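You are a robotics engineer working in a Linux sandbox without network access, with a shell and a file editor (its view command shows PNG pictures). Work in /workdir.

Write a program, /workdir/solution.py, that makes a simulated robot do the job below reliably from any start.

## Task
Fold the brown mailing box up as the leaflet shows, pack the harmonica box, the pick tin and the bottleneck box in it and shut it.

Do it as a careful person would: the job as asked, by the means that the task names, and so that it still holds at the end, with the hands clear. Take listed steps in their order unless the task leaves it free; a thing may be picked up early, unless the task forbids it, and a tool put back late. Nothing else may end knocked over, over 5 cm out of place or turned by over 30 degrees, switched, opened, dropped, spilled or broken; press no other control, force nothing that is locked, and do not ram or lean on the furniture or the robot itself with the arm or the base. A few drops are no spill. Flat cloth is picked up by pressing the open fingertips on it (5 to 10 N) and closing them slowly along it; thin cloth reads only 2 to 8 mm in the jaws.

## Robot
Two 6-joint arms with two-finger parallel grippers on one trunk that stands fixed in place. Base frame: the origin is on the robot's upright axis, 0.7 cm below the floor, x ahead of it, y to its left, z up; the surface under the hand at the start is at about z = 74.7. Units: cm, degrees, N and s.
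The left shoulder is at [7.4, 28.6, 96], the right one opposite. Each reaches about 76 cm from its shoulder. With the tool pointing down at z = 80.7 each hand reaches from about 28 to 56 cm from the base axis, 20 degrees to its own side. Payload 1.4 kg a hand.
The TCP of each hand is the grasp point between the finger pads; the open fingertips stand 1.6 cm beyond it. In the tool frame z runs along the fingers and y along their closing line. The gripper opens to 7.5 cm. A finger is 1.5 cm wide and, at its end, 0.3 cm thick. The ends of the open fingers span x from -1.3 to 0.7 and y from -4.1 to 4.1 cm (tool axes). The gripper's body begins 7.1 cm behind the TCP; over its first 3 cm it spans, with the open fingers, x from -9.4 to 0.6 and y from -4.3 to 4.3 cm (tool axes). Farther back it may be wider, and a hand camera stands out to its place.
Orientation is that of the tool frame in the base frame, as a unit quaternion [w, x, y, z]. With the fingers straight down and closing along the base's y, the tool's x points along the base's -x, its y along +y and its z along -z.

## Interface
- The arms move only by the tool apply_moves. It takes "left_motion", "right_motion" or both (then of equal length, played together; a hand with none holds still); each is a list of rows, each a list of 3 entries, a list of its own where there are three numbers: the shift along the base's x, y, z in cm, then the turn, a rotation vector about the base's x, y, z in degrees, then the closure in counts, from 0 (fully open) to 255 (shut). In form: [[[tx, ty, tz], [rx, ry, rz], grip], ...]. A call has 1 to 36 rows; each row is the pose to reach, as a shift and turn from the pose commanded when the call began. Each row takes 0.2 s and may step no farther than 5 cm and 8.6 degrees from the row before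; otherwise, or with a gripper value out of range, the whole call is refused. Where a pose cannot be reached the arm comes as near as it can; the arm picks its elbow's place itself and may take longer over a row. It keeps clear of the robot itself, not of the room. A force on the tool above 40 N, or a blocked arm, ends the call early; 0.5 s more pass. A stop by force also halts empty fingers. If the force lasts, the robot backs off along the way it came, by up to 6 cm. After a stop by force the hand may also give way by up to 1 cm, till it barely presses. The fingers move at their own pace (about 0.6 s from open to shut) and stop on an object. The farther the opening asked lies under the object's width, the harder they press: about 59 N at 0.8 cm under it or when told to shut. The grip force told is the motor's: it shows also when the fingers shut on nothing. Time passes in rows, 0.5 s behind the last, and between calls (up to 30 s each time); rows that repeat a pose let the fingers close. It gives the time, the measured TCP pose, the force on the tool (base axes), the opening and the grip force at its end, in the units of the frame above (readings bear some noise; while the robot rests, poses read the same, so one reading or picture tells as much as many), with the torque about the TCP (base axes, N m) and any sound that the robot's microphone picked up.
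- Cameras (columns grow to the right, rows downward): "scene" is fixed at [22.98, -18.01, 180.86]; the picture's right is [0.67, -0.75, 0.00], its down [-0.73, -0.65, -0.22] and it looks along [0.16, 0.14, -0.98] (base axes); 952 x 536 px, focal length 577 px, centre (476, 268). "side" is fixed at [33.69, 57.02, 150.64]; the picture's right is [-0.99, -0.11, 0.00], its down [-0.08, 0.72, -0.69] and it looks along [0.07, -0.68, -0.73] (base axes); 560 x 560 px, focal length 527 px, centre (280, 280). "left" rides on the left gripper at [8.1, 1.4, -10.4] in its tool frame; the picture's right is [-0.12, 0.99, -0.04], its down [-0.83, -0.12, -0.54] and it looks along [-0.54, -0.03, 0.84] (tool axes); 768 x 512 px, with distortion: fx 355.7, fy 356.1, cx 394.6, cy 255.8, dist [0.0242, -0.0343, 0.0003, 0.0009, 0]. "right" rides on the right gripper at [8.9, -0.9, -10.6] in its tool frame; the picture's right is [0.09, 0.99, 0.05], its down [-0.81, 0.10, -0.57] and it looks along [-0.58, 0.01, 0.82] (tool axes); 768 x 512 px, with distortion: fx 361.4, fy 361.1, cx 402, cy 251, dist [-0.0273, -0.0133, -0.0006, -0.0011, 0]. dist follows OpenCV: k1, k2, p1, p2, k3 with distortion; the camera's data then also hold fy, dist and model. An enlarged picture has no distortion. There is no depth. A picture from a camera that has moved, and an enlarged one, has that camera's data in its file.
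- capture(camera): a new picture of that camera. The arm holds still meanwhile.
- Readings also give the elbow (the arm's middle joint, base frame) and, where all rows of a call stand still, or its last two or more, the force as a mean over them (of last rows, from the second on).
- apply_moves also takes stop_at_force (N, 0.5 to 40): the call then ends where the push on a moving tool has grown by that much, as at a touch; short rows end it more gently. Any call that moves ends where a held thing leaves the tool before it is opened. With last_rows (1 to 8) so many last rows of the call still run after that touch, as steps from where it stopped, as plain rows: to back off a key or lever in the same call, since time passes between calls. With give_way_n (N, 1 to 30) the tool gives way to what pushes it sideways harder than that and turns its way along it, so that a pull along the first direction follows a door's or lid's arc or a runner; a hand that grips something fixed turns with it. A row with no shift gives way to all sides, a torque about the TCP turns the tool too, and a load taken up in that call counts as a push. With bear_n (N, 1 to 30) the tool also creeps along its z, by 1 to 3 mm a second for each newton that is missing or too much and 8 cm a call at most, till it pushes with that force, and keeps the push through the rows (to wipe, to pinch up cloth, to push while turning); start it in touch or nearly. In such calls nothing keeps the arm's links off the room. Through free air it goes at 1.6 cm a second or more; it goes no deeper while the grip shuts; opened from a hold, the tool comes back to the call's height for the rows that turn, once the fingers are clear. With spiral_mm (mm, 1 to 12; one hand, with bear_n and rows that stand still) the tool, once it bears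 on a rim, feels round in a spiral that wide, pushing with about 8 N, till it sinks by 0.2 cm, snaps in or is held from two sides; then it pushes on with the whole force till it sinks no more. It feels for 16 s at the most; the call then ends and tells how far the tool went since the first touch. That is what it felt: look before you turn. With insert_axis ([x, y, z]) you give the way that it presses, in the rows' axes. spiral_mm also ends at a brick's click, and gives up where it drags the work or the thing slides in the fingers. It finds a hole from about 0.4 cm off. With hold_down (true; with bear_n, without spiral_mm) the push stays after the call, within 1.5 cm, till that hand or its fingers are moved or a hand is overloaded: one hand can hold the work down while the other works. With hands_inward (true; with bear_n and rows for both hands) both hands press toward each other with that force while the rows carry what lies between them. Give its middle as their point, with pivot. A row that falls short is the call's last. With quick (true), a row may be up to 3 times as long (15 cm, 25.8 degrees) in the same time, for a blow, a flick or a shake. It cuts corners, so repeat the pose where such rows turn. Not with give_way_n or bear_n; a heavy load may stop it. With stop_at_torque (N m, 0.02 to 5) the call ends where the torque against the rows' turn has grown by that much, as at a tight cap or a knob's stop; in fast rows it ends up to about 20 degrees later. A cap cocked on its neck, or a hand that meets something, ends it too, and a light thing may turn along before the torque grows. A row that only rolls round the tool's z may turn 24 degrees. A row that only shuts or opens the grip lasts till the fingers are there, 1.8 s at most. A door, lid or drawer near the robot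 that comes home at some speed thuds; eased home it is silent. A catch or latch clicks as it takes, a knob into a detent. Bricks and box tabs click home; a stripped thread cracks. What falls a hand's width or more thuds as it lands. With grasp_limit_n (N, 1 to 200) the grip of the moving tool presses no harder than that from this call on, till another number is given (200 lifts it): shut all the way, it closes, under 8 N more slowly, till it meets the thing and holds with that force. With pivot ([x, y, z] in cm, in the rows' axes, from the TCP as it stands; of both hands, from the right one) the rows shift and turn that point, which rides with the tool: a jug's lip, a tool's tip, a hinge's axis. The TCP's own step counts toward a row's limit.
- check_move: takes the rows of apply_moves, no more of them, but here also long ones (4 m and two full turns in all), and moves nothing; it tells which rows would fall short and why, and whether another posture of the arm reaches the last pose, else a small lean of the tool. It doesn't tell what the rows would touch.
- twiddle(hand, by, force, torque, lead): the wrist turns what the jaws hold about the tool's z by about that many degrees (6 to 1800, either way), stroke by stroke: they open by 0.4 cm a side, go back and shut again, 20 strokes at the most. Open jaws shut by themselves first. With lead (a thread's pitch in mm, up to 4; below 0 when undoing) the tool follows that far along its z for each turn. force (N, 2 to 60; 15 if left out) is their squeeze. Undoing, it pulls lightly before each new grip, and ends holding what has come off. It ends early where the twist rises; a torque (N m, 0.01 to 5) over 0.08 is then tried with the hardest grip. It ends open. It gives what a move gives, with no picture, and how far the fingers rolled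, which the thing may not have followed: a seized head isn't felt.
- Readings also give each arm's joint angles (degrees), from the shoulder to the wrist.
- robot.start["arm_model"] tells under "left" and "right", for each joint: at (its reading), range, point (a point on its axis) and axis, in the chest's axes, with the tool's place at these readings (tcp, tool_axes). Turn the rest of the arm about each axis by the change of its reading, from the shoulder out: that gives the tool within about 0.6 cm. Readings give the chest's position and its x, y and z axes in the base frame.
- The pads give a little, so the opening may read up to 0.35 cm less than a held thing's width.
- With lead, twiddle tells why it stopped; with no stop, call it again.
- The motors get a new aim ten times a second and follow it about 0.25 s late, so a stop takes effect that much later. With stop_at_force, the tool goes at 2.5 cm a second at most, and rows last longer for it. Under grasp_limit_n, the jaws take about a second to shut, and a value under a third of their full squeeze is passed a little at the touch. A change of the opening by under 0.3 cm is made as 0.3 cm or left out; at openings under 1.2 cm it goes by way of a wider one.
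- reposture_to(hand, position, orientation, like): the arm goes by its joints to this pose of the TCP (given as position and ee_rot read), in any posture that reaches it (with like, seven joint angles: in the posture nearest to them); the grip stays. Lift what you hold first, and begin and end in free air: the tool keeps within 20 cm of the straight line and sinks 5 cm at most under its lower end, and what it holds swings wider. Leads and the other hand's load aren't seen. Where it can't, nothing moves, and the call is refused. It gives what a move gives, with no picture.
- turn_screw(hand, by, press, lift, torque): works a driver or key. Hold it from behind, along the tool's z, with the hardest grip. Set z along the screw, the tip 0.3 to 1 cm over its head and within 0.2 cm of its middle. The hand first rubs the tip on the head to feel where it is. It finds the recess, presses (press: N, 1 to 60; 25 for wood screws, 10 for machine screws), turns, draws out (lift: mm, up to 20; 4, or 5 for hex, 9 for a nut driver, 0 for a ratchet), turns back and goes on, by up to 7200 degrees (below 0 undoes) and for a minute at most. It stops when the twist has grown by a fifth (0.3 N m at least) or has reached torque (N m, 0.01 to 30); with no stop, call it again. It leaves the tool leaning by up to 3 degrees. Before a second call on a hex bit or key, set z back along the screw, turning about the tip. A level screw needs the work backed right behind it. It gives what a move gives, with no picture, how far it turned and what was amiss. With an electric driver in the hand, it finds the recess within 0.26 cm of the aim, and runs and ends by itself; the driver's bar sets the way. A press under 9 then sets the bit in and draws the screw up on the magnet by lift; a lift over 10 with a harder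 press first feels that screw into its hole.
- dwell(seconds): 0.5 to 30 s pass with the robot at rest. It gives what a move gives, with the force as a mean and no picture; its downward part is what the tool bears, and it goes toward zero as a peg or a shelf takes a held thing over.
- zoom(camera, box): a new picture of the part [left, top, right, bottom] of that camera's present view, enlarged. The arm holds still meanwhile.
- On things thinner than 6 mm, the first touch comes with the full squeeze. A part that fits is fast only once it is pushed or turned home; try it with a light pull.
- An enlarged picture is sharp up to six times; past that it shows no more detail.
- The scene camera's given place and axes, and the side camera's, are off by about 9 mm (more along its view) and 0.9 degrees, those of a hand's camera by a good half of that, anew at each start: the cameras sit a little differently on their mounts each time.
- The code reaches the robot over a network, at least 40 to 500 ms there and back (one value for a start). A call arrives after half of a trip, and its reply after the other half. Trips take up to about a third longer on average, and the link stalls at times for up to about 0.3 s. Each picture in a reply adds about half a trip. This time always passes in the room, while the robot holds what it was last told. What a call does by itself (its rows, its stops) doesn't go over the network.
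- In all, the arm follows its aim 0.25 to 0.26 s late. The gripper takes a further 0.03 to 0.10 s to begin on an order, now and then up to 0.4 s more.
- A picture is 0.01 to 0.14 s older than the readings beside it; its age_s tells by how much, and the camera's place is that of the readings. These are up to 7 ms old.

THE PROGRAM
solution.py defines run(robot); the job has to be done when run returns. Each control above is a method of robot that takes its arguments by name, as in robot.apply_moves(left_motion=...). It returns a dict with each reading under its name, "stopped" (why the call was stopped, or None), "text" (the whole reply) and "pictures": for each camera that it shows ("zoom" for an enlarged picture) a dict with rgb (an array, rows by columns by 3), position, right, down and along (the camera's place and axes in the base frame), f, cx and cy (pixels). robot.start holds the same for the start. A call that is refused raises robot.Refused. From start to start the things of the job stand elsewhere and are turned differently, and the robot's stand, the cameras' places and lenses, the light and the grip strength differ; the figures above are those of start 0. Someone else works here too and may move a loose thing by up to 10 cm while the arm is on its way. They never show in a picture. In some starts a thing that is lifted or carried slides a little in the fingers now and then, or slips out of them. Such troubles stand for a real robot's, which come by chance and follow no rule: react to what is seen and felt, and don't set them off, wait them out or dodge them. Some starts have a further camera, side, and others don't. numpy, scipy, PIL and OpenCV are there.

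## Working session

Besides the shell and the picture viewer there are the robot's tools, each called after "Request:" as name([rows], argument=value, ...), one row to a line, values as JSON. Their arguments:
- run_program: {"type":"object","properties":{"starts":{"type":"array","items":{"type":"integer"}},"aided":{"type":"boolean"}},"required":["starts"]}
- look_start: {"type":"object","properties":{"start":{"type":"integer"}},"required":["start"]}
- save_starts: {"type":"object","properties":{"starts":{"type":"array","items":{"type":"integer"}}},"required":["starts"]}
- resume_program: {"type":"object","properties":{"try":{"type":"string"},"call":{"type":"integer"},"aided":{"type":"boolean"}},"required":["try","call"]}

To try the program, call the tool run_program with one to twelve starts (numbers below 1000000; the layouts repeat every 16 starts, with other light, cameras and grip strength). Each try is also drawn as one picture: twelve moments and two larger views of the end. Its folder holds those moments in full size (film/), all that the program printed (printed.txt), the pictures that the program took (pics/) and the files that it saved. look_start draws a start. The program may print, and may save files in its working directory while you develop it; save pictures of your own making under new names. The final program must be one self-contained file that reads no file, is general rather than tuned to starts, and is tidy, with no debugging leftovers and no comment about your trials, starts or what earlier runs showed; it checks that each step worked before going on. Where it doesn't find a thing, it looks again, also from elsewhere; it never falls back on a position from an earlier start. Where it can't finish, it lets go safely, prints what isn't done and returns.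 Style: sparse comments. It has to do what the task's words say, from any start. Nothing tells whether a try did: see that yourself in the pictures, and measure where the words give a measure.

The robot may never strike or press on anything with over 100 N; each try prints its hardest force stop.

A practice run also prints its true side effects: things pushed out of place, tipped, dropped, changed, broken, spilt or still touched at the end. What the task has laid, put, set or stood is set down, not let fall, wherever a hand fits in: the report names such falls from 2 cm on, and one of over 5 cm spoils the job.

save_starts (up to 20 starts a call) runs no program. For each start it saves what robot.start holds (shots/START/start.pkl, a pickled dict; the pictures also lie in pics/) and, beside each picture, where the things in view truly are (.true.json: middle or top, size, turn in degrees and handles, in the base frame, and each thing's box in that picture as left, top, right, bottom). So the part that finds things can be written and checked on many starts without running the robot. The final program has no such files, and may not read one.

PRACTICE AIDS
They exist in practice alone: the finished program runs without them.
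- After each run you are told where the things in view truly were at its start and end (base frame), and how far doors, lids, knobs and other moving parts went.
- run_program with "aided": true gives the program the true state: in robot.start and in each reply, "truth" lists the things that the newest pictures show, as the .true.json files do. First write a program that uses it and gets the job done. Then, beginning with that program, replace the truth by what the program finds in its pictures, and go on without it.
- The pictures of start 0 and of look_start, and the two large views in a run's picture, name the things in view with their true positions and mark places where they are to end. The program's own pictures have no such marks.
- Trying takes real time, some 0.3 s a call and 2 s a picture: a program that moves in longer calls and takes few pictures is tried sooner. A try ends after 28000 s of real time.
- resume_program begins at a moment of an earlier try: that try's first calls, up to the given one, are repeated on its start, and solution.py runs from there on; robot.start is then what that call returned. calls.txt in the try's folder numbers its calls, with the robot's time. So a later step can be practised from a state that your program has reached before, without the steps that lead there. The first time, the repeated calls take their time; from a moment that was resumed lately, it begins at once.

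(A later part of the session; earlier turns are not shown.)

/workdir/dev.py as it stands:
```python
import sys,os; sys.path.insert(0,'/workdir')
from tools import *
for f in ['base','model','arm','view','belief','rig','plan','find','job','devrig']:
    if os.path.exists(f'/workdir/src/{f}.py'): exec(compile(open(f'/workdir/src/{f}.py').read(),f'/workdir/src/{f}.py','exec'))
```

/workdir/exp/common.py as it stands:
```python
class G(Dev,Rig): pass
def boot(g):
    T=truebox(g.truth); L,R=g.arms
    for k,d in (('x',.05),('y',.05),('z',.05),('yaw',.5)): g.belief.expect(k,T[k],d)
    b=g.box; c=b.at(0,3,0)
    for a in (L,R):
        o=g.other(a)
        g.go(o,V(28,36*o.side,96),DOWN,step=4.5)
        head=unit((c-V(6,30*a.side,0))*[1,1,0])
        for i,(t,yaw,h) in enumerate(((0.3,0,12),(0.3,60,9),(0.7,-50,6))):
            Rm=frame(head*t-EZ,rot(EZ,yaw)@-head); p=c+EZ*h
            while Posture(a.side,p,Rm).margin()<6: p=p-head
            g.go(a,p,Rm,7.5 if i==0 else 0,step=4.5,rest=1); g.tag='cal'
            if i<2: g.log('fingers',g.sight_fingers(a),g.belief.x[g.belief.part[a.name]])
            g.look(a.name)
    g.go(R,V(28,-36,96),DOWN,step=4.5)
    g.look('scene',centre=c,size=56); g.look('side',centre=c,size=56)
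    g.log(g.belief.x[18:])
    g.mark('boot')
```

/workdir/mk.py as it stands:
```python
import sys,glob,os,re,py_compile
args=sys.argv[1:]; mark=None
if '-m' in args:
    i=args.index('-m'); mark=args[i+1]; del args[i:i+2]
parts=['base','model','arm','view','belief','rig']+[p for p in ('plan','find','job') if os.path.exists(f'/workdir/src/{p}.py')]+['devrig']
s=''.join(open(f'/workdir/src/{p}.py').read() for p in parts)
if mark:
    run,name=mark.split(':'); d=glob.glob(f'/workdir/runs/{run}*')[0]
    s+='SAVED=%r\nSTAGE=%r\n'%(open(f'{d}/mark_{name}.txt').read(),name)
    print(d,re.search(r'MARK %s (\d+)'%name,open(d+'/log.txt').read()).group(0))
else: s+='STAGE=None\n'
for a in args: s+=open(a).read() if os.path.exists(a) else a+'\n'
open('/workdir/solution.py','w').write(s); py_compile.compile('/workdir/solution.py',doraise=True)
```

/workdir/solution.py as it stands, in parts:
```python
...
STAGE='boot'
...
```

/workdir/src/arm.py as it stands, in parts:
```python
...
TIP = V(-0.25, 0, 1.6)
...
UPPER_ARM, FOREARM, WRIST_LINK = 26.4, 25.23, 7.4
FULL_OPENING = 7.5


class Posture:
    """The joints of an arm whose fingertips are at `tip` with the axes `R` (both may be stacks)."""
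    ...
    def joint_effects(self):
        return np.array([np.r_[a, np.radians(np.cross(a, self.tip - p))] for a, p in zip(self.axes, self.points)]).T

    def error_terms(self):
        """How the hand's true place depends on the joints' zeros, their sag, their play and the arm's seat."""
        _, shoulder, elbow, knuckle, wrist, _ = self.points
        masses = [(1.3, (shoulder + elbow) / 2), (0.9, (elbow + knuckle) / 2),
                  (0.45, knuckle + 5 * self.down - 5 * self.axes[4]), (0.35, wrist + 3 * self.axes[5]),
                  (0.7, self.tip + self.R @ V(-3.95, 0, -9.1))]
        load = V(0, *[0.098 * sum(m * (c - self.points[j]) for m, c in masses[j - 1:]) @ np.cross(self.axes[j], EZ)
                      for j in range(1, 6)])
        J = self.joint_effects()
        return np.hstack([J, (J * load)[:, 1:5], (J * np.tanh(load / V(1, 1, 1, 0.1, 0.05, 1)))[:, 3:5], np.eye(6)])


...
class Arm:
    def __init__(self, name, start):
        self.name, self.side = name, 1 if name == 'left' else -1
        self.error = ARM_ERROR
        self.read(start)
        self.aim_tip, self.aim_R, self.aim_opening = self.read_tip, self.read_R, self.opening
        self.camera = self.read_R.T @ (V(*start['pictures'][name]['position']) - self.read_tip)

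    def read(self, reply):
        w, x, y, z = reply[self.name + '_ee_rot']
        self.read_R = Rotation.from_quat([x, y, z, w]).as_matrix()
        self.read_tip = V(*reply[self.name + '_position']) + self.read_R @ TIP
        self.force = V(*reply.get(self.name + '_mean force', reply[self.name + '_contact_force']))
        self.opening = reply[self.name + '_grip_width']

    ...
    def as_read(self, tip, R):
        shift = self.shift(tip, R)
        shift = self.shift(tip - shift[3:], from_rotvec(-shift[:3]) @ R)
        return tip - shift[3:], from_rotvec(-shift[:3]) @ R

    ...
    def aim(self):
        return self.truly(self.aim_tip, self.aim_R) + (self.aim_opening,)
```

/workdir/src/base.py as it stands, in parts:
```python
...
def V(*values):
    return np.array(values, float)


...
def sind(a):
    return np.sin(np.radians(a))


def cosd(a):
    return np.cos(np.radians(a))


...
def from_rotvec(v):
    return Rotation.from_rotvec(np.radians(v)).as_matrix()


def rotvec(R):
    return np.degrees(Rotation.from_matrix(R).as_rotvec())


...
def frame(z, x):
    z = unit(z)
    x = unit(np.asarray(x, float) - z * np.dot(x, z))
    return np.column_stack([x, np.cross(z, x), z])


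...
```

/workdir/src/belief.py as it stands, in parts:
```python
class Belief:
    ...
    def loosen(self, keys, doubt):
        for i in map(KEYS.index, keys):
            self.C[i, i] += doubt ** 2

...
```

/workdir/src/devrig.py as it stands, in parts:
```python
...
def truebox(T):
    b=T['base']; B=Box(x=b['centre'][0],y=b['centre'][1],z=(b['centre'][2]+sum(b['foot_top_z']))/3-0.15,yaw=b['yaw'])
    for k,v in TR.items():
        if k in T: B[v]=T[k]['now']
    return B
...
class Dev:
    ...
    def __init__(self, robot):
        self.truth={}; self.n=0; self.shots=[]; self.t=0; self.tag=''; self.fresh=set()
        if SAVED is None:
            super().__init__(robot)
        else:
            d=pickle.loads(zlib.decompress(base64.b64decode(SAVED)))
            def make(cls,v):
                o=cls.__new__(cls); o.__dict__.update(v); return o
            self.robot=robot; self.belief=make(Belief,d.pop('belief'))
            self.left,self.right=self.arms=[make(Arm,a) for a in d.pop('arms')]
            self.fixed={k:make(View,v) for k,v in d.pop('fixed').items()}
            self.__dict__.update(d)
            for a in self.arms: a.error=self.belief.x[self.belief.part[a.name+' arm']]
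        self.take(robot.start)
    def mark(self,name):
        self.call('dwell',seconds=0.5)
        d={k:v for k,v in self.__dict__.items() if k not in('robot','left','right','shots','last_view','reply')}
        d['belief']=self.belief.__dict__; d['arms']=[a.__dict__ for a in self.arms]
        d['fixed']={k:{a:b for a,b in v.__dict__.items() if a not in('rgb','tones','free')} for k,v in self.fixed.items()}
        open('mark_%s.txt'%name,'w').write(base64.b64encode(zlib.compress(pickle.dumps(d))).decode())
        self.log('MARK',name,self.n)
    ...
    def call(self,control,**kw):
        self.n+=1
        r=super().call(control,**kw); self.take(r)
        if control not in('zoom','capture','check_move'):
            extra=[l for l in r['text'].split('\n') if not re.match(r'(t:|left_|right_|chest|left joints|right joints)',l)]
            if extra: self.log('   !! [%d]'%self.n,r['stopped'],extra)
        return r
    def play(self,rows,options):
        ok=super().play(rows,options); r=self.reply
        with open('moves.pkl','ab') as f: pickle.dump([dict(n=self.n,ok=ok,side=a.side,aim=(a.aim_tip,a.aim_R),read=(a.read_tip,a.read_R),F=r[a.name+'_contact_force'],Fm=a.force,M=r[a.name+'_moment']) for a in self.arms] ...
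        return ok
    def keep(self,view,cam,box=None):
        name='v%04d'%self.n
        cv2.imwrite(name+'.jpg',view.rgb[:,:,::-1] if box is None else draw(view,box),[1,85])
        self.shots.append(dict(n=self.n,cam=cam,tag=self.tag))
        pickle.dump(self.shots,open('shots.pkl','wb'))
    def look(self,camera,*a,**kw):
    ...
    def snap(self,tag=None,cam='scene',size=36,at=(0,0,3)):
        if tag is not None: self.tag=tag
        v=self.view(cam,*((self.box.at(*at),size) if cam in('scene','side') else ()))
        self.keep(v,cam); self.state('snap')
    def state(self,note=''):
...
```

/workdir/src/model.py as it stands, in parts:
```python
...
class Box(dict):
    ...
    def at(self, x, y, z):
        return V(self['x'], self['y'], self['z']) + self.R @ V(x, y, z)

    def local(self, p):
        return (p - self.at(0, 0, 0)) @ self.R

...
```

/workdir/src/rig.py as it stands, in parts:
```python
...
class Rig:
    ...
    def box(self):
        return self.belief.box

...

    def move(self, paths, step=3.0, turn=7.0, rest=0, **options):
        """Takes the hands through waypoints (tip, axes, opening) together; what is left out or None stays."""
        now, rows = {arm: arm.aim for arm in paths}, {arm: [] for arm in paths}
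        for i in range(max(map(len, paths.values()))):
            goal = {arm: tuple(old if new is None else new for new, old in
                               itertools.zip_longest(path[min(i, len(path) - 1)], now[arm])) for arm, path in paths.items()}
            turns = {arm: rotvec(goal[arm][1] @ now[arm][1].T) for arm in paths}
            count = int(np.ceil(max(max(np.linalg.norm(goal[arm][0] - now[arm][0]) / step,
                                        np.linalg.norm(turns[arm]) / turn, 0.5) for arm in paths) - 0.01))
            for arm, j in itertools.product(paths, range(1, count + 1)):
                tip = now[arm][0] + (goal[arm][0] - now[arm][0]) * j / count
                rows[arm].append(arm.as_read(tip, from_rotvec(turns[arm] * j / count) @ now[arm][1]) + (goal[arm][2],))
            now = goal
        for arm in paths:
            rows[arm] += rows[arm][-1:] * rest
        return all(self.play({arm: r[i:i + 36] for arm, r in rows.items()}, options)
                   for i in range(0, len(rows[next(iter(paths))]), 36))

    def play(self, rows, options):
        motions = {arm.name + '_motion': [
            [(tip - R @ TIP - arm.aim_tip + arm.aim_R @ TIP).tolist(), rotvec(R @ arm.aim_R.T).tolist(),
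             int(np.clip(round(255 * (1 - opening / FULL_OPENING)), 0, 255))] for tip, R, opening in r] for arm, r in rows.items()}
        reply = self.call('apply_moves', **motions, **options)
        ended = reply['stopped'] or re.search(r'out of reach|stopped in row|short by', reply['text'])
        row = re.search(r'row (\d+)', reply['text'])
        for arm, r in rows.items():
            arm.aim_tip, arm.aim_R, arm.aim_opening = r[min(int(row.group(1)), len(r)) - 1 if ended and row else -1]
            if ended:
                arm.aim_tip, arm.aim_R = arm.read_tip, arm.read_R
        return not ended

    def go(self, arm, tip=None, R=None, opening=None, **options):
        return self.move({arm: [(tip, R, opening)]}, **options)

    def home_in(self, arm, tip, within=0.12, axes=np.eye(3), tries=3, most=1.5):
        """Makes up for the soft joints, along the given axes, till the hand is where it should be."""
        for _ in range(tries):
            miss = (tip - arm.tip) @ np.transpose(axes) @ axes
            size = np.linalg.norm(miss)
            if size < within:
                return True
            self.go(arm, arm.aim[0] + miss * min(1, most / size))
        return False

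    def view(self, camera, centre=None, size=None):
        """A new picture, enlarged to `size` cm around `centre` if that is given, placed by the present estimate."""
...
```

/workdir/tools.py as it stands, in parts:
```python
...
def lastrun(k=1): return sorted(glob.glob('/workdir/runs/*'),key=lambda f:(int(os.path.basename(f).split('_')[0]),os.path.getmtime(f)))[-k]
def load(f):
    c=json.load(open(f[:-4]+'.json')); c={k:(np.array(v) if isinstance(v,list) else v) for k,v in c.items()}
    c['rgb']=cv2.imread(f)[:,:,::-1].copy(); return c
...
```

```bash
cd /workdir && cat > tmp/a.py <<'E'
from dev import *
D=[]
f=open(lastrun()+'/moves.pkl','rb')
while True:
    try: D+=pickle.load(f)
    except EOFError: break
X=[];Y=[]
for d in D:
    a=Posture(d['side'],*d['aim']); r=Posture(d['side'],*d['read'])
    tcp=d['read'][0]-d['read'][1]@TIP
    tau=V(*[ax@(V(*d['M'])+np.cross(tcp-p,d['F'])/100) for ax,p in zip(r.axes,r.points)])
    X.append(r.q-a.q);Y.append(tau)
    print(d['n'],d['side'],r.q-a.q,tau)
X=np.array(X);Y=np.array(Y)
print(np.degrees((X*Y).sum(0)/(X*X).sum(0)))
E
./py tmp/a.py
```

```text
27 1 [ 0.02 -1.9  -1.84  3.14 -0.87 -0.42] [ 0.42 -3.14 -1.1   0.45  0.46 -0.09]
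27 -1 [-0.11 -0.33 -0.01  0.4   0.2   0.23] [ 0.04 -0.11  0.09  0.13  0.01  0.02]
29 1 [ 0.01 -1.91 -1.85  3.15 -0.87 -0.43] [ 0.54 -3.39 -1.39  0.33  0.43 -0.12]
29 -1 [-0.18 -0.26 -0.    0.64  0.19 -0.03] [-0.32 -0.1   0.12  0.17  0.12 -0.07]
30 1 [ 0.01 -1.91 -1.85  3.15 -0.87 -0.43] [ 0.3  -3.23 -1.29  0.35  0.52 -0.18]
30 -1 [-0.17 -0.33 -0.09  0.66  0.21  0.04] [-0.51  0.02  0.65  0.48  0.25 -0.02]
31 1 [ 0.01 -1.91 -1.85  3.15 -0.87 -0.43] [ 0.45 -3.01 -0.86  0.63  0.39 -0.12]
31 -1 [-0.1  -0.8   0.04  0.93  0.06 -0.1 ] [-0.08 -0.53  0.48  0.6   0.23 -0.06]
32 1 [-0.02 -1.92 -1.86  3.06 -0.83 -0.36] [ 0.13 -2.85 -0.83  0.61  0.51 -0.13]
32 -1 [ 0.3  -0.92  0.3   0.96  0.24  0.4 ] [ 0.02 -0.1   0.9   0.71  0.15  0.05]
34 1 [ 0.03 -2.03 -1.57  2.02 -1.15 -0.42] [-0.01 -1.91 -0.65  0.33  0.44 -0.13]
34 -1 [ 0.98 -0.84  0.42  1.06  0.46  0.68] [ 1.57 -1.56 -0.09  0.51 -0.05  0.11]
36 1 [ 0.02 -2.01 -1.6   1.91 -1.11 -0.45] [-0.45 -2.25 -0.73  0.4   0.6  -0.14]
36 -1 [ 1.66 -1.12  0.7   1.76  1.48  0.95] [ 1.65 -0.17  0.94  0.81 -0.39  0.21]
38 1 [ 0.07 -1.9  -1.77  1.69 -1.28 -0.36] [ 0.16 -2.17 -0.83  0.29  0.4  -0.15]
38 -1 [ 1.68 -1.24  0.43  2.45  2.49  1.1 ] [ 2.16 -0.54  0.73  0.83 -0.52  0.18]
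40 1 [ 0.14 -1.91 -1.67  0.93 -1.4  -0.45] [ 0.67 -3.16 -1.31  0.28  0.43 -0.09]
40 -1 [ 1.15 -0.61  0.52  1.63  2.49  0.89] [ 1.1   0.1   0.78  0.57 -0.35  0.19]
42 1 [ 0.19 -1.88 -1.7   0.77 -1.5  -0.45] [ 0.03 -2.45 -1.18  0.05  0.47 -0.14]
42 -1 [0.85 0.07 0.48 1.04 2.6  0.87] [ 1.64  0.16  0.23  0.16 -0.64  0.17]
44 1 [ 0.2  -1.84 -1.78  0.82 -1.5  -0.44] [ 0.52 -2.22 -0.97  0.15  0.32 -0.12]
44 -1 [0.82 0.78 0.21 1.07 2.43 0.91] [ 0.96  0.65  0.54  0.19 -0.46  0.15]
46 1 [ 0.2  -1.84 -1.78  0.82 -1.5  -0.44] [ 0.31 -2.54 -1.09  0.19  0.46 -0.14]
46 -1 [-0.07  0.59 -0.16  0.31  1.18  0.22] [ 0.12  0.4   0.21  0.01 -0.19  0.08]
48 1 [ 0.2  -1.84 -1.78  0.82 -1.5  -0.44] [ 0.12 -2.49 -1.14  0.05  0.48 -0.1 ]
48 -1 [-0.04  0.65 -0.08 -0.1   0.73  0.13] [-0.56  0.53  0.46  0.16  0.03  0.05]
50 1 [ 0.2  -1.84 -1.78  0.82 -1.5  -0.44] [-0.03 -2.45 -0.95  0.24  0.5  -0.12]
50 -1 [ 0.06  0.64 -0.22  0.12  0.4   0.12] [-0.06  0.31 -0.18 -0.28 -0.11  0.06]
52 1 [ 0.2  -1.84 -1.78  0.82 -1.5  -0.44] [ 0.12 -2.26 -0.77  0.3   0.43 -0.1 ]
52 -1 [ 0.17  0.12 -0.    0.18 -0.1   0.28] [-0.18  0.22  0.03 -0.07 -0.04  0.04]
54 1 [ 0.2  -1.84 -1.78  0.82 -1.5  -0.44] [ 0.45 -2.1  -0.88  0.17  0.32 -0.09]
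54 -1 [-0.25  0.69 -0.59  0.69  0.43 -0.36] [-0.09  0.09 -0.59 -0.41 -0.08 -0.06]
[ 69.63  72.59  33.58  11.78 -14.88  12.68]
```

```bash
cd /workdir && python3 - <<'E'
s=open('src/arm.py').read()
s=s.replace('''    def error_terms(self):''','''    def pushing(self, force):
        """The pose to ask for so that the soft joints push with `force` at this one."""
        J = self.joint_effects()
        shift = J @ (np.degrees(np.degrees(force @ J[3:])) / 100 / JOINT_STIFFNESS)
        return self.tip + shift[3:], from_rotvec(shift[:3]) @ self.R

    def error_terms(self):''')
s=s.replace("FULL_OPENING = 7.5\n","FULL_OPENING = 7.5\nJOINT_STIFFNESS = V(80, 80, 80, 10, 10, 10)\nNO_PUSH = np.zeros(3)\n")
s=s.replace("""        self.camera = self.read_R.T""","""        self.push, self.sent = NO_PUSH, (self.read_tip, self.read_R)
        self.camera = self.read_R.T""")
s=s.replace("+ (self.aim_opening,)","+ (self.aim_opening, self.push)")
open('src/arm.py','w').write(s)
s=open('src/rig.py').read()
a=s.index('    def move('); b=s.index('    def home_in')
s=s[:a]+'''    def move(self, paths, step=3.0, turn=7.0, rest=0, **options):
        """Takes the hands through waypoints (tip, axes, opening, push) together; what is left out or None stays."""
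        now, rows = {arm: arm.aim for arm in paths}, {arm: [] for arm in paths}
        for i in range(max(map(len, paths.values()))):
            goal = {arm: tuple(old if new is None else new for new, old in
                               itertools.zip_longest(path[min(i, len(path) - 1)], now[arm])) for arm, path in paths.items()}
            turns = {arm: rotvec(goal[arm][1] @ now[arm][1].T) for arm in paths}
            count = int(np.ceil(max(max(np.linalg.norm(goal[arm][0] - now[arm][0]) / step, np.linalg.norm(turns[arm]) / turn)
                                    + np.linalg.norm(goal[arm][3] - now[arm][3]) / 3 for arm in paths) - 0.01)) or 1
            for arm, j in itertools.product(paths, range(1, count + 1)):
                tip, push = (now[arm][k] + (goal[arm][k] - now[arm][k]) * j / count for k in (0, 3))
                rows[arm].append(arm.as_read(tip, from_rotvec(turns[arm] * j / count) @ now[arm][1]) + (goal[arm][2], push))
            now = goal
        for arm in paths:
            rows[arm] += rows[arm][-1:] * rest
        return all(self.play({arm: r[i:i + 36] for arm, r in rows.items()}, options)
                   for i in range(0, len(rows[next(iter(paths))]), 36))

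    def play(self, rows, options):
        poses = {arm: [Posture(arm.side, tip, R).pushing(push) for tip, R, _, push in r] for arm, r in rows.items()}
        motions = {arm.name + '_motion': [
            [(tip - R @ TIP - arm.sent[0] + arm.sent[1] @ TIP).tolist(), rotvec(R @ arm.sent[1].T).tolist(),
             int(np.clip(round(255 * (1 - row[2] / FULL_OPENING)), 0, 255))]
            for (tip, R), row in zip(poses[arm], rows[arm])] for arm in rows}
        reply = self.call('apply_moves', **motions, **options)
        ended = reply['stopped'] or re.search(r'out of reach|stopped in row|short by', reply['text'])
        row = re.search(r'row (\\d+)', reply['text'])
        for arm, r in rows.items():
            last = min(int(row.group(1)), len(r)) - 1 if ended and row else -1
            (arm.aim_tip, arm.aim_R, arm.aim_opening, arm.push), arm.sent = r[last], poses[arm][last]
            if ended:
                arm.aim_tip, arm.aim_R = arm.sent = arm.read_tip, arm.read_R
                arm.push = NO_PUSH
        return not ended

    def go(self, arm, tip=None, R=None, opening=None, push=None, **options):
        return self.move({arm: [(tip, R, opening, push)]}, **options)

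'''+s[b:]
open('src/rig.py','w').write(s)
s=open('src/devrig.py').read()
s=s.replace("aim=(a.aim_tip,a.aim_R),","aim=a.sent,push=a.push,rows=rows.get(a),")
s=s.replace("            for a in self.arms: a.error=self.belief.x[self.belief.part[a.name+' arm']]\n","""            for a in self.arms:
                a.error=self.belief.x[self.belief.part[a.name+' arm']]
                if not hasattr(a,'sent'): a.sent=(a.aim_tip,a.aim_R); a.push=NO_PUSH
""")
open('src/devrig.py','w').write(s)
E
cat > exp/e5.py <<'E'
def run(robot):
    g=G(robot); L,R=g.arms
    if STAGE is None: boot(g)
    b=g.box; P=lambda *a:g.box.at(*a); O=lambda z,x: b.R@frame(z,x); F=lambda *a: g.box.R@V(*a)
    RL=O(V(0.0,-0.4,-1),V(-1,0,0))
    RR=O(V(0.5,0.0,-1),V(0,-1,0))
    g.move({L:[(P(3,0,12),RL,0),(P(3,0,1.5),),(P(3,0,0.3),),(None,None,None,F(0,0,-15))],R:[(P(-15,0,12),RR,3),(P(-15,0,3),)]},rest=1)
    g.belief.loosen(['x','y','yaw'],1); g.tag='edge'; g.look('right'); g.look('scene',centre=P(0,0,0),size=50)
    y=g.box.local(L.tip)[1]
    off=RR[:,1]*np.sign(RR[2,1])*1.5
    g.go(R,P(-14.5,y,0.1)+off,push=F(0,0,-1.5),rest=2); g.snap('down','right')
    g.go(R,P(-13.76,y,0.1)+off,push=F(1,0,-1),rest=2); g.snap('touch','right')
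    g.move({R:[(None,None,None,F(6,0,-1))],L:[(None,None,None,F(-3,0,-15))]},rest=2); g.snap('push','right')
    for fz in (0,1,2,3,4):
        g.go(R,push=F(6,0,fz),rest=2); g.snap('fz %.1f'%fz,'right')
    for a in (10,20,30):
        g.go(R,P(-8.65-5.11*cosd(a),y,0.1+5.11*sind(a))+off,push=F(4,0,2),rest=2); g.snap('a %d'%a,'right')
    g.go(R,P(-15,y,3)+off,push=NO_PUSH,rest=2); g.snap('rel','right')
    g.call('dwell',seconds=10); g.snap('rel10','right')
    g.mark('one')
E
python3 mk.py -m 009:boot exp/common.py exp/e5.py
```

```text
/workdir/runs/009_start4 MARK boot 26
```

Request:
resume_program(try="009_start4", call=26, aided=true)

```text
start 4: the program ran to its end; ended at 80 s after 30 calls; force stops 0; side effects: none; picture: runs/011_start4/film.png
truly, at the start (base frame, cm): brown mailing box middle [43.3, 5.6, 73.6], turned -5.0 degrees; harmonica box middle [54.2, -22.6, 75.6], turned -37.0 degrees; brown mailing box inside top [43.3, 5.8, 73.8], turned -5.0 degrees; pick tin middle [53.0, -32.1, 75.4], turned 121.0 degrees; bottleneck box middle [48.2, -37.4, 75.8], turned 154.0 degrees; brown mailing box left side middle [32.1, 6.5, 73.6], turned to 0.0 degrees (shut 90.0, open 0.0); brown mailing box left front ear middle [31.1, -5.2, 73.6], turned to -0.0 degrees (shut 90.0, open 0.0); brown mailing box front wall middle [42.3, -6.1, 73.6], turned to -0.0 degrees (shut 90.0, open 0.0); brown mailing box left back ear middle [33.1, 18.2, 73.6], turned to 0.0 degrees (shut 90.0, open 0.0); brown mailing box wall top middle [42.1, -8.9, 73.6], turned to -0.0 degrees (shut 90.0, open 0.0); brown mailing box inner wall middle [41.8, -11.8, 73.6], turned to -0.0 degrees (shut 90.0, open 0.0); brown mailing box back wall middle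 [44.2, 17.3, 73.6], turned to -0.0 degrees (shut 90.0, open 0.0); brown mailing box right side middle [54.4, 4.7, 73.6], turned to 0.0 degrees (shut 90.0, open 0.0); brown mailing box right front ear middle [53.5, -7.0, 73.6], turned to -0.0 degrees (shut 90.0, open 0.0); brown mailing box left lid wing middle [35.0, 29.6, 73.6], turned to 0.0 degrees (shut 90.0, open 0.0); order board middle [53.0, -30.1, 73.9], turned -13.0 degrees
truly, at the end (base frame, cm): brown mailing box middle [45.1, 5.5, 73.6], turned -3.0 degrees; harmonica box middle [54.2, -22.6, 75.6], turned -37.0 degrees; brown mailing box inside top [45.1, 5.7, 73.8], turned -3.0 degrees; pick tin middle [53.0, -32.1, 75.4], turned 121.0 degrees; bottleneck box middle [48.2, -37.4, 75.8], turned 154.0 degrees; brown mailing box left side middle [33.9, 6.1, 73.6], turned to -0.0 degrees (shut 90.0, open 0.0); brown mailing box back wall middle [45.7, 17.2, 73.6], turned to -0.0 degrees (shut 90.0, open 0.0); brown mailing box left back ear middle [34.5, 17.7, 73.6], turned to 0.0 degrees (shut 90.0, open 0.0); brown mailing box left front ear middle [33.4, -5.7, 73.6], turned to 0.0 degrees (shut 90.0, open 0.0); brown mailing box right side middle [56.3, 5.0, 73.6], turned to -0.0 degrees (shut 90.0, open 0.0); brown mailing box front wall middle [44.6, -6.2, 73.6], turned to 0.0 degrees (shut 90.0, open 0.0); brown mailing box right back ear middle [56.9, 16.7, 73.6], turned to 0.0 degrees (shut 90.0, open 0.0); brown mailing box wall top middle [44.4, -9.1, 73.6], turned to 0.0 degrees (shut 90.0, open 0.0); brown mailing box lid middle [46.2, 28.4, 73.6], turned to 0.0 degrees (shut 90.0, open 0.0); brown mailing box right front ear middle [55.8, -6.7, 73.6], turned to 0.0 degrees (shut 90.0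, open 0.0); brown mailing box left lid wing middle [36.0, 29.3, 73.6], turned to 0.0 degrees (shut 90.0, open 0.0)
truly, parts that move: brown mailing box left side turns from 90 (shut) to 0 (open) degrees: 0 at the start, 0 to 0 on the way, -0 at the end; brown mailing box left front ear turns from 90 (shut) to 0 (open) degrees: -0 at the start, -0 to -0 on the way, 0 at the end; brown mailing box front wall turns from 90 (shut) to 0 (open) degrees: -0 at the start, -0 to -0 on the way, 0 at the end; brown mailing box left back ear turns from 90 (shut) to 0 (open) degrees: 0 at the start, 0 to 0 on the way, 0 at the end; brown mailing box wall top turns from 90 (shut) to 0 (open) degrees: -0 at the start, -0 to -0 on the way, 0 at the end; brown mailing box inner wall turns from 90 (shut) to 0 (open) degrees: -0 at the start, -0 to -0 on the way, -0 at the end; brown mailing box back wall turns from 90 (shut) to 0 (open) degrees: -0 at the start, -0 to -0 on the way, -0 at the end; brown mailing box right side turns from 90 (shut) to 0 (open) degrees: 0 at the start, 0 to 0 on the way, -0 at the end
```

```bash
cd /workdir && ./lg; python3 tools.py -n 'n>27' -c 4 -H 250
```

```text
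runs/011_start4
   !! [27] None ['left hand out of reach, approached as far as the arm can: row 15 (row 15: the arm would meet the other arm; short by 1.2 cm and 1.0 degrees)']
[28] edge r sup 0.80: box 43.3 5.6 -5 (-0.2 +0.4 +0.0 +0)  | L[2.8 0.7 12.4] F[3 -1 1] | R[-14.7 -0.9 12.0] F[-2 -8 -1]
[29] edge s sup 0.75: box 43.3 5.6 -5 (-0.1 +0.1 +0.0 -0)  | L[2.6 1.1 12.4] F[3 -1 1] | R[-14.9 -0.7 12.0] F[-2 -8 -1]
[31] down snap: box 43.3 5.6 -5 (-0.1 +0.1 +0.0 -0)  | L[2.6 1.1 12.4] F[-0 1 -0] | R[-13.7 1.0 0.9] F[-3 -6 4]
[33] touch snap: box 43.7 5.6 -4 (-0.5 +0.1 +0.0 -1)  | L[2.6 1.1 12.4] F[-0 0 0] | R[-12.2 1.3 0.9] F[-1 -2 1]
[35] push snap: box 45.1 5.5 -3 (-1.9 +0.2 +0.0 -2)  | L[-1.2 3.2 6.7] F[1 -0 0] | R[-9.8 1.4 1.5] F[-1 -3 1]
[37] fz 0.0 snap: box 45.1 5.5 -3 (-1.9 +0.2 +0.0 -2)  | L[-1.2 3.2 6.7] F[1 -0 0] | R[-9.6 1.5 1.6] F[-0 1 -1]
[39] fz 1.0 snap: box 45.1 5.5 -3 (-1.9 +0.2 +0.0 -2)  | L[-1.2 3.2 6.7] F[1 -0 0] | R[-9.4 1.6 1.9] F[0 3 -2]
[41] fz 2.0 snap: box 45.1 5.5 -3 (-1.9 +0.2 +0.0 -2)  | L[-1.2 3.2 6.7] F[1 -0 0] | R[-9.2 1.6 2.1] F[-0 -1 -1]
[43] fz 3.0 snap: box 45.1 5.5 -3 (-1.9 +0.2 +0.0 -2)  | L[-1.2 3.2 6.7] F[1 -0 0] | R[-8.9 2.0 2.6] F[1 4 -1]
[45] fz 4.0 snap: box 45.1 5.5 -3 (-1.9 +0.2 +0.0 -2)  | L[-1.2 3.2 6.7] F[1 -0 1] | R[-8.8 2.1 2.9] F[1 3 -1]
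[47] a 10 snap: box 45.1 5.5 -3 (-1.9 +0.2 +0.0 -2)  | L[-1.2 3.2 6.7] F[1 0 0] | R[-9.8 1.7 2.7] F[2 4 -1]
[49] a 20 snap: box 45.1 5.5 -3 (-1.9 +0.2 +0.0 -2)  | L[-1.2 3.2 6.7] F[1 -0 1] | R[-9.7 1.6 3.4] F[0 1 -2]
[51] a 30 snap: box 45.1 5.5 -3 (-1.9 +0.2 +0.0 -2)  | L[-1.2 3.2 6.7] F[1 -0 0] | R[-9.4 1.8 4.3] F[-0 0 -2]
[53] rel snap: box 45.1 5.5 -3 (-1.9 +0.2 +0.0 -2)  | L[-1.2 3.2 6.7] F[1 -0 0] | R[-13.7 1.4 3.2] F[1 3 -1]
[55] rel10 snap: box 45.1 5.5 -3 (-1.9 +0.2 +0.0 -2)  | L[-1.2 3.2 6.7] F[1 -0 0] | R[-13.7 1.4 3.2] F[0 1 -1]
MARK one 56
/workdir/runs/011_start4 15
```

```bash
cd /workdir && sed -i 's/RL=O(V(0.0,-0.4,-1),V(-1,0,0))/RL=O(V(0.1,-0.4,-1),V(-0.3,1,0))/' exp/e5.py && python3 mk.py -m 009:boot exp/common.py exp/e5.py
```

```text
/workdir/runs/009_start4 MARK boot 26
```

Request:
resume_program(try="009_start4", call=26, aided=true)

```text
start 4: the program ran to its end; ended at 81 s after 30 calls; force stops 0; side effects: wj box is still touched; picture: runs/012_start4/film.png
truly, at the start (base frame, cm): brown mailing box middle [43.3, 5.6, 73.6], turned -5.0 degrees; harmonica box middle [54.2, -22.6, 75.6], turned -37.0 degrees; brown mailing box inside top [43.3, 5.8, 73.8], turned -5.0 degrees; pick tin middle [53.0, -32.1, 75.4], turned 121.0 degrees; bottleneck box middle [48.2, -37.4, 75.8], turned 154.0 degrees; brown mailing box left side middle [32.1, 6.5, 73.6], turned to 0.0 degrees (shut 90.0, open 0.0); brown mailing box left front ear middle [31.1, -5.2, 73.6], turned to -0.0 degrees (shut 90.0, open 0.0); brown mailing box front wall middle [42.3, -6.1, 73.6], turned to -0.0 degrees (shut 90.0, open 0.0); brown mailing box left back ear middle [33.1, 18.2, 73.6], turned to 0.0 degrees (shut 90.0, open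 0.0); brown mailing box wall top middle [42.1, -8.9, 73.6], turned to -0.0 degrees (shut 90.0, open 0.0); brown mailing box inner wall middle [41.8, -11.8, 73.6], turned to -0.0 degrees (shut 90.0, open 0.0); brown mailing box back wall middle [44.2, 17.3, 73.6], turned to -0.0 degrees (shut 90.0, open 0.0); brown mailing box right side middle [54.4, 4.7, 73.6], turned to 0.0 degrees (shut 90.0, open 0.0); brown mailing box right front ear middle [53.5, -7.0, 73.6], turned to -0.0 degrees (shut 90.0, open 0.0); brown mailing box left lid wing middle [35.0, 29.6, 73.6], turned to 0.0 degrees (shut 90.0, open 0.0); order board middle [53.0, -30.1, 73.9], turned -13.0 degrees
truly, at the end (base frame, cm): brown mailing box middle [43.3, 5.6, 73.6], turned -5.0 degrees; harmonica box middle [54.2, -22.6, 75.6], turned -37.0 degrees; brown mailing box inside top [43.3, 5.8, 73.8], turned -5.0 degrees; pick tin middle [53.0, -32.1, 75.4], turned 121.0 degrees; bottleneck box middle [48.2, -37.4, 75.8], turned 154.0 degrees; brown mailing box left side middle [32.1, 6.6, 73.6], turned to 0.7 degrees (shut 90.0, open 0.0); brown mailing box right side middle [54.5, 4.7, 73.6], turned to 0.0 degrees (shut 90.0, open 0.0); brown mailing box back wall middle [44.2, 17.3, 73.6], turned to 0.0 degrees (shut 90.0, open 0.0); brown mailing box left front ear middle [31.1, -5.2, 73.6], turned to 0.0 degrees (shut 90.0, open 0.0); brown mailing box left back ear middle [33.1, 18.2, 73.6], turned to 0.0 degrees (shut 90.0, open 0.0); brown mailing box front wall middle [42.3, -6.1, 73.6], turned to -0.0 degrees (shut 90.0, open 0.0); brown mailing box right back ear middle [55.4, 16.3, 73.6], turned to 0.0 degrees (shut 90.0, open 0.0); brown mailing box right front ear middle [53.5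, -7.0, 73.6], turned to -0.0 degrees (shut 90.0, open 0.0); brown mailing box wall top middle [42.1, -8.9, 73.6], turned to -0.0 degrees (shut 90.0, open 0.0); brown mailing box inner wall middle [41.8, -11.8, 73.6], turned to -0.0 degrees (shut 90.0, open 0.0); brown mailing box lid middle [45.2, 28.5, 73.6], turned to -0.0 degrees (shut 90.0, open 0.0)
truly, parts that move: brown mailing box left side turns from 90 (shut) to 0 (open) degrees: 0 at the start, 0 to 1.1 on the way, 0.7 at the end; brown mailing box left front ear turns from 90 (shut) to 0 (open) degrees: -0 at the start, -0 to -0 on the way, 0 at the end; brown mailing box front wall turns from 90 (shut) to 0 (open) degrees: -0 at the start, -0 to -0 on the way, -0 at the end; brown mailing box left back ear turns from 90 (shut) to 0 (open) degrees: 0 at the start, 0 to 0 on the way, 0 at the end; brown mailing box wall top turns from 90 (shut) to 0 (open) degrees: -0 at the start, -0 to -0 on the way, -0 at the end; brown mailing box inner wall turns from 90 (shut) to 0 (open) degrees: -0 at the start, -0 to -0 on the way, -0 at the end; brown mailing box back wall turns from 90 (shut) to 0 (open) degrees: -0 at the start, -0 to -0 on the way, 0 at the end; brown mailing box right side turns from 90 (shut) to 0 (open) degrees: 0 at the start, 0 to 0 on the way, 0 at the end
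```

```bash
cd /workdir && ./lg; python3 tools.py -n 'n>27' -c 4 -H 250
```

```text
runs/012_start4
[28] edge r sup 0.82: box 43.3 5.6 -5 (-0.4 +0.6 +0.0 +0)  | L[3.3 -0.3 -0.1] F[-2 1 16] | R[-14.7 -0.6 3.3] F[-0 -0 0]
[29] edge s sup 0.75: box 43.3 5.6 -5 (-0.1 +0.1 +0.0 -0)  | L[3.1 0.2 -0.1] F[-2 1 16] | R[-14.9 -0.4 3.3] F[-0 -0 0]
[31] down snap: box 43.3 5.6 -5 (-0.1 +0.1 +0.0 -0)  | L[3.1 0.2 -0.1] F[-2 0 15] | R[-13.9 -0.1 0.9] F[-3 -5 3]
[33] touch snap: box 43.3 5.6 -5 (-0.1 +0.1 +0.0 -0)  | L[3.1 0.2 -0.1] F[-2 1 16] | R[-12.5 0.0 0.9] F[-2 -5 2]
[35] push snap: box 43.3 5.6 -5 (-0.1 +0.1 +0.0 -0)  | L[2.7 -0.0 -0.2] F[0 1 19] | R[-12.2 -0.1 0.9] F[-6 2 2]
[37] fz 0.0 snap: box 43.3 5.6 -5 (-0.1 +0.1 +0.0 -0)  | L[2.7 -0.0 -0.2] F[2 0 19] | R[-12.2 -0.1 0.9] F[-7 -4 2]
[39] fz 1.0 snap: box 43.3 5.6 -5 (-0.1 +0.1 +0.0 -0)  | L[2.7 -0.0 -0.2] F[2 0 19] | R[-12.2 -0.1 1.0] F[-7 -5 -0]
[41] fz 2.0 snap: box 43.3 5.6 -5 (-0.1 +0.1 +0.0 -0)  | L[2.7 -0.0 -0.2] F[1 1 19] | R[-12.2 -0.1 1.0] F[-6 -0 0]
[43] fz 3.0 snap: box 43.3 5.6 -5 (-0.1 +0.1 +0.0 -0)  | L[2.7 -0.0 -0.2] F[2 0 19] | R[-12.2 -0.1 1.1] F[-6 0 -2]
[45] fz 4.0 snap: box 43.3 5.6 -5 (-0.1 +0.1 +0.0 -0) S-=1 | L[2.7 -0.0 -0.2] F[1 -0 18] | R[-12.1 -0.1 1.1] F[-7 -3 -1]
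[47] a 10 snap: box 43.3 5.6 -5 (-0.1 +0.1 +0.0 -0) S-=1 | L[2.7 -0.0 -0.2] F[2 1 20] | R[-10.4 0.4 2.5] F[-1 1 -1]
[49] a 20 snap: box 43.3 5.6 -5 (-0.1 +0.1 +0.0 -0) S-=1 | L[2.7 -0.0 -0.2] F[1 1 20] | R[-10.1 0.6 3.3] F[-0 -0 -2]
[51] a 30 snap: box 43.3 5.6 -5 (-0.1 +0.1 +0.0 -0) S-=1 | L[2.7 -0.0 -0.2] F[1 0 20] | R[-9.6 0.7 4.2] F[-0 1 -2]
[53] rel snap: box 43.3 5.6 -5 (-0.1 +0.1 +0.0 -0) S-=1 | L[2.7 -0.0 -0.2] F[2 0 20] | R[-13.6 0.2 3.4] F[1 5 -2]
[55] rel10 snap: box 43.3 5.6 -5 (-0.1 +0.1 +0.0 -0) S-=1 | L[2.7 -0.0 -0.2] F[1 0 20] | R[-13.6 0.2 3.4] F[1 2 -1]
MARK one 56
/workdir/runs/012_start4 15
```

```bash
cd /workdir && cat > exp/e5.py <<'E'
def run(robot):
    g=G(robot); L,R=g.arms
    if STAGE is None: boot(g)
    b=g.box; P=lambda *a:g.box.at(*a); O=lambda z,x: b.R@frame(z,x); F=lambda *a: g.box.R@V(*a)
    RL=O(V(0.1,-0.4,-1),V(-0.3,1,0))
    RR=O(V(0.5,0.0,-1),V(0,-1,0))
    g.move({L:[(P(3,0,12),RL,0),(P(3,0,1.5),),(P(3,0,0.3),),(None,None,None,F(0,0,-15))],R:[(P(-15,0,12),RR,3),(P(-15,0,3),)]},rest=1)
    g.tag='edge'; g.look('right')
    y=g.box.local(L.tip)[1]
    off=RR[:,1]*np.sign(RR[2,1])*1.5
    g.go(R,P(-14.5,y,0.1)+off,push=F(0,0,-1.5),rest=2)
    g.go(R,P(-13.6,y,0.1)+off,push=F(1,0,-1),rest=2); g.snap('touch','right')
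    g.move({R:[(None,None,None,F(13,0,-1))],L:[(None,None,None,F(-6,0,-15))]},rest=2); g.snap('push','right')
    for fz in (3,4,5,6,7,8):
        g.go(R,push=F(13,0,fz),rest=2); g.snap('fz %.1f'%fz,'right')
    for a in (10,20,30,45,60,80):
        g.go(R,P(-8.65-5*cosd(a),y,0.1+5*sind(a)*0.7)+off,push=F(8 if a<25 else 4,0,4 if a<40 else 2),rest=2); g.snap('a %d'%a,'right')
    g.go(R,P(-15,y,3)+off,push=NO_PUSH,opening=7.5,rest=2); g.snap('rel','right')
    g.call('dwell',seconds=10); g.snap('rel10','right')
    g.mark('one')
E
python3 mk.py -m 009:boot exp/common.py exp/e5.py
```

```text
/workdir/runs/009_start4 MARK boot 26
```

Request:
resume_program(try="009_start4", call=26, aided=true)

```text
start 4: the program ran to its end; ended at 89 s after 36 calls; force stops 0; side effects: wj box is still touched; picture: runs/013_start4/film.png
truly, at the start (base frame, cm): brown mailing box middle [43.3, 5.6, 73.6], turned -5.0 degrees; harmonica box middle [54.2, -22.6, 75.6], turned -37.0 degrees; brown mailing box inside top [43.3, 5.8, 73.8], turned -5.0 degrees; pick tin middle [53.0, -32.1, 75.4], turned 121.0 degrees; bottleneck box middle [48.2, -37.4, 75.8], turned 154.0 degrees; brown mailing box left side middle [32.1, 6.5, 73.6], turned to 0.0 degrees (shut 90.0, open 0.0); brown mailing box left front ear middle [31.1, -5.2, 73.6], turned to -0.0 degrees (shut 90.0, open 0.0); brown mailing box front wall middle [42.3, -6.1, 73.6], turned to -0.0 degrees (shut 90.0, open 0.0); brown mailing box left back ear middle [33.1, 18.2, 73.6], turned to 0.0 degrees (shut 90.0, open 0.0); brown mailing box wall top middle [42.1, -8.9, 73.6], turned to -0.0 degrees (shut 90.0, open 0.0); brown mailing box inner wall middle [41.8, -11.8, 73.6], turned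 to -0.0 degrees (shut 90.0, open 0.0); brown mailing box back wall middle [44.2, 17.3, 73.6], turned to -0.0 degrees (shut 90.0, open 0.0); brown mailing box right side middle [54.4, 4.7, 73.6], turned to 0.0 degrees (shut 90.0, open 0.0); brown mailing box right front ear middle [53.5, -7.0, 73.6], turned to -0.0 degrees (shut 90.0, open 0.0); brown mailing box left lid wing middle [35.0, 29.6, 73.6], turned to 0.0 degrees (shut 90.0, open 0.0); order board middle [53.0, -30.1, 73.9], turned -13.0 degrees
truly, at the end (base frame, cm): brown mailing box middle [43.3, 5.6, 73.6], turned -5.0 degrees; harmonica box middle [54.2, -22.6, 75.6], turned -37.0 degrees; brown mailing box inside top [43.3, 5.8, 73.8], turned -5.0 degrees; pick tin middle [53.0, -32.1, 75.4], turned 121.0 degrees; bottleneck box middle [48.2, -37.4, 75.8], turned 154.0 degrees; brown mailing box left side middle [32.1, 6.5, 73.6], turned to 0.0 degrees (shut 90.0, open 0.0); brown mailing box right side middle [54.5, 4.7, 73.6], turned to 0.0 degrees (shut 90.0, open 0.0); brown mailing box back wall middle [44.2, 17.3, 73.6], turned to 0.0 degrees (shut 90.0, open 0.0); brown mailing box left front ear middle [31.2, -5.2, 73.6], turned to 0.0 degrees (shut 90.0, open 0.0); brown mailing box front wall middle [42.3, -6.1, 73.6], turned to 0.0 degrees (shut 90.0, open 0.0); brown mailing box left back ear middle [33.1, 18.2, 73.6], turned to 0.0 degrees (shut 90.0, open 0.0); brown mailing box right back ear middle [55.4, 16.3, 73.6], turned to 0.0 degrees (shut 90.0, open 0.0); brown mailing box right front ear middle [53.5, -7.0, 73.6], turned to 0.0 degrees (shut 90.0, open 0.0); brown mailing box wall top middle [42.1, -9.0, 73.6], turned to 0.0 degrees (shut 90.0, open 0.0); brown mailing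 box inner wall middle [41.9, -11.8, 73.6], turned to 0.0 degrees (shut 90.0, open 0.0); brown mailing box lid middle [45.1, 28.5, 73.6], turned to -0.0 degrees (shut 90.0, open 0.0)
truly, parts that move: brown mailing box left side turns from 90 (shut) to 0 (open) degrees: 0 at the start, 0 to 0 on the way, 0 at the end; brown mailing box left front ear turns from 90 (shut) to 0 (open) degrees: -0 at the start, -0 to -0 on the way, 0 at the end; brown mailing box front wall turns from 90 (shut) to 0 (open) degrees: -0 at the start, -0 to -0 on the way, 0 at the end; brown mailing box left back ear turns from 90 (shut) to 0 (open) degrees: 0 at the start, 0 to 0 on the way, 0 at the end; brown mailing box wall top turns from 90 (shut) to 0 (open) degrees: -0 at the start, -0 to -0 on the way, 0 at the end; brown mailing box inner wall turns from 90 (shut) to 0 (open) degrees: -0 at the start, -0 to -0 on the way, 0 at the end; brown mailing box back wall turns from 90 (shut) to 0 (open) degrees: -0 at the start, -0 to -0 on the way, 0 at the end; brown mailing box right side turns from 90 (shut) to 0 (open) degrees: 0 at the start, 0 to 0 on the way, 0 at the end
```

```bash
cd /workdir && ./lg; python3 tools.py -n 'n>28' -c 4 -H 250
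```

```text
runs/013_start4
[28] edge r sup 0.67: box 43.3 5.6 -5 (-0.1 -0.0 +0.0 +0)  | L[2.9 0.2 -0.1] F[-1 0 16] | R[-15.0 -0.0 3.3] F[-0 0 0]
[31] touch snap: box 43.3 5.6 -5 (-0.1 -0.0 +0.0 +0)  | L[2.9 0.2 -0.0] F[-2 0 16] | R[-12.5 0.2 1.1] F[-2 -3 1]
[33] push snap: box 43.3 5.6 -5 (-0.1 -0.0 +0.0 +0)  | L[2.3 0.0 -0.4] F[3 1 22] | R[-12.0 -0.1 1.2] F[-15 -5 6]
[35] fz 3.0 snap: box 43.3 5.6 -5 (-0.1 -0.0 +0.0 +0)  | L[2.3 0.0 -0.4] F[4 1 23] | R[-11.8 -0.1 1.3] F[-15 -4 2]
[37] fz 4.0 snap: box 43.3 5.6 -5 (-0.1 -0.0 +0.0 +0)  | L[2.3 0.0 -0.4] F[3 1 23] | R[-5.0 1.1 4.2] F[1 2 -1]
[39] fz 5.0 snap: box 43.3 5.6 -5 (-0.1 -0.0 +0.0 +0)  | L[2.3 0.0 -0.4] F[3 1 22] | R[-4.8 1.2 4.6] F[0 1 -1]
[41] fz 6.0 snap: box 43.3 5.6 -5 (-0.1 -0.0 +0.0 +0)  | L[2.3 0.0 -0.4] F[3 1 22] | R[-4.7 1.4 4.9] F[0 -2 -1]
   !! [42] None ['right hand out of reach, approached as far as the arm can: row 1 (row 1: the arm would meet the other arm; short by 0.3 cm and 1.0 degrees)']
[43] fz 7.0 snap: box 43.3 5.6 -5 (-0.1 -0.0 +0.0 +0)  | L[2.3 0.0 -0.4] F[3 2 22] | R[-4.5 1.6 5.1] F[1 3 -1]
   !! [44] None ['right hand out of reach, approached as far as the arm can: row 1 (row 1: the arm would meet the other arm; short by 1.7 cm and 3.0 degrees)']
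[45] fz 8.0 snap: box 43.3 5.6 -5 (-0.1 -0.0 +0.0 +0)  | L[2.3 0.0 -0.4] F[3 0 22] | R[-4.5 1.6 5.1] F[1 3 -1]
[47] a 10 snap: box 43.3 5.6 -5 (-0.1 -0.0 +0.0 +0)  | L[2.3 0.0 -0.4] F[3 1 22] | R[-8.2 0.5 4.9] F[1 1 0]
[49] a 20 snap: box 43.3 5.6 -5 (-0.1 -0.0 +0.0 +0)  | L[2.3 0.0 -0.4] F[3 1 22] | R[-8.1 0.5 5.3] F[0 1 -2]
[51] a 30 snap: box 43.3 5.6 -5 (-0.1 -0.0 +0.0 +0)  | L[2.3 0.0 -0.4] F[3 1 23] | R[-9.2 0.7 5.1] F[0 -0 -1]
[53] a 45 snap: box 43.3 5.6 -5 (-0.1 -0.0 +0.0 +0)  | L[2.3 0.0 -0.4] F[3 1 23] | R[-9.0 0.5 5.1] F[-0 1 -1]
[55] a 60 snap: box 43.3 5.6 -5 (-0.1 -0.0 +0.0 +0)  | L[2.3 0.0 -0.4] F[3 1 23] | R[-8.0 0.3 5.5] F[-0 -0 -2]
[57] a 80 snap: box 43.3 5.6 -5 (-0.1 -0.0 +0.0 +0)  | L[2.3 0.0 -0.4] F[3 1 23] | R[-6.2 0.2 6.0] F[-1 -2 -1]
[59] rel snap: box 43.3 5.6 -5 (-0.1 -0.0 +0.0 +0)  | L[2.3 -0.0 -0.4] F[3 1 23] | R[-13.5 0.3 4.0] F[0 0 0]
[61] rel10 snap: box 43.3 5.6 -5 (-0.1 -0.0 +0.0 +0)  | L[2.3 -0.0 -0.4] F[3 1 23] | R[-13.5 0.3 4.0] F[0 1 -0]
MARK one 62
/workdir/runs/013_start4 16
```

```bash
cd /workdir && cat > exp/e5.py <<'E'
def run(robot):
    g=G(robot); L,R=g.arms
    if STAGE is None: boot(g)
    b=g.box; P=lambda *a:g.box.at(*a); O=lambda z,x: b.R@frame(z,x); F=lambda *a: g.box.R@V(*a)
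    RL=O(V(0.1,-0.4,-1),V(-0.3,1,0))
    g.move({L:[(P(5,0,12),RL,0),(P(5,0,1.5),),(P(5,0,0.3),),(None,None,None,F(-2,0,-18))]},rest=1)
    y=g.box.local(L.tip)[1]
    for name,RR,op in (('pad8',O(V(0.14,0,-1),V(0,-1,0)),5),('pad55',O(V(1.4,0,-1),V(0,-1,0)),3),('shut10',O(V(0.18,0,-1),V(0,-1,0)),0),('back30',O(V(0.0,0,-1),V(-1,0,0)),0)):
        off=RR[:,1]*np.sign(RR[2,1])*op/2
        g.move({R:[(P(-16,y,8)+off,RR,op),(P(-16,y,2)+off,)]},rest=1)
        g.tag=name; g.look('right')
        g.go(R,P(-15,y,0.1)+off,push=F(0,0,-2),rest=2); g.state('down')
        g.go(R,P(-13.7,y,0.1)+off,push=F(1,0,-2),rest=2); g.state('touch')
        g.go(R,push=F(8,0,-1),rest=2); g.state('push')
        g.keep(g.view('right',R.tip-off,3),'right')
        for fz in (1,2,3,4,5,6,7,8):
            g.go(R,push=F(8,0,fz),rest=2); g.state('fz %.1f'%fz)
            if g.box.local(R.tip-off)[2]>1: break
        g.snap(name+' end','right')
        g.go(R,P(-16,y,4)+off,push=NO_PUSH,rest=2); g.snap('rel','right')
        if truebox(g.truth)['side-']>3: break
    g.mark('one')
E
python3 mk.py -m 009:boot exp/common.py exp/e5.py
```

```text
/workdir/runs/009_start4 MARK boot 26
```

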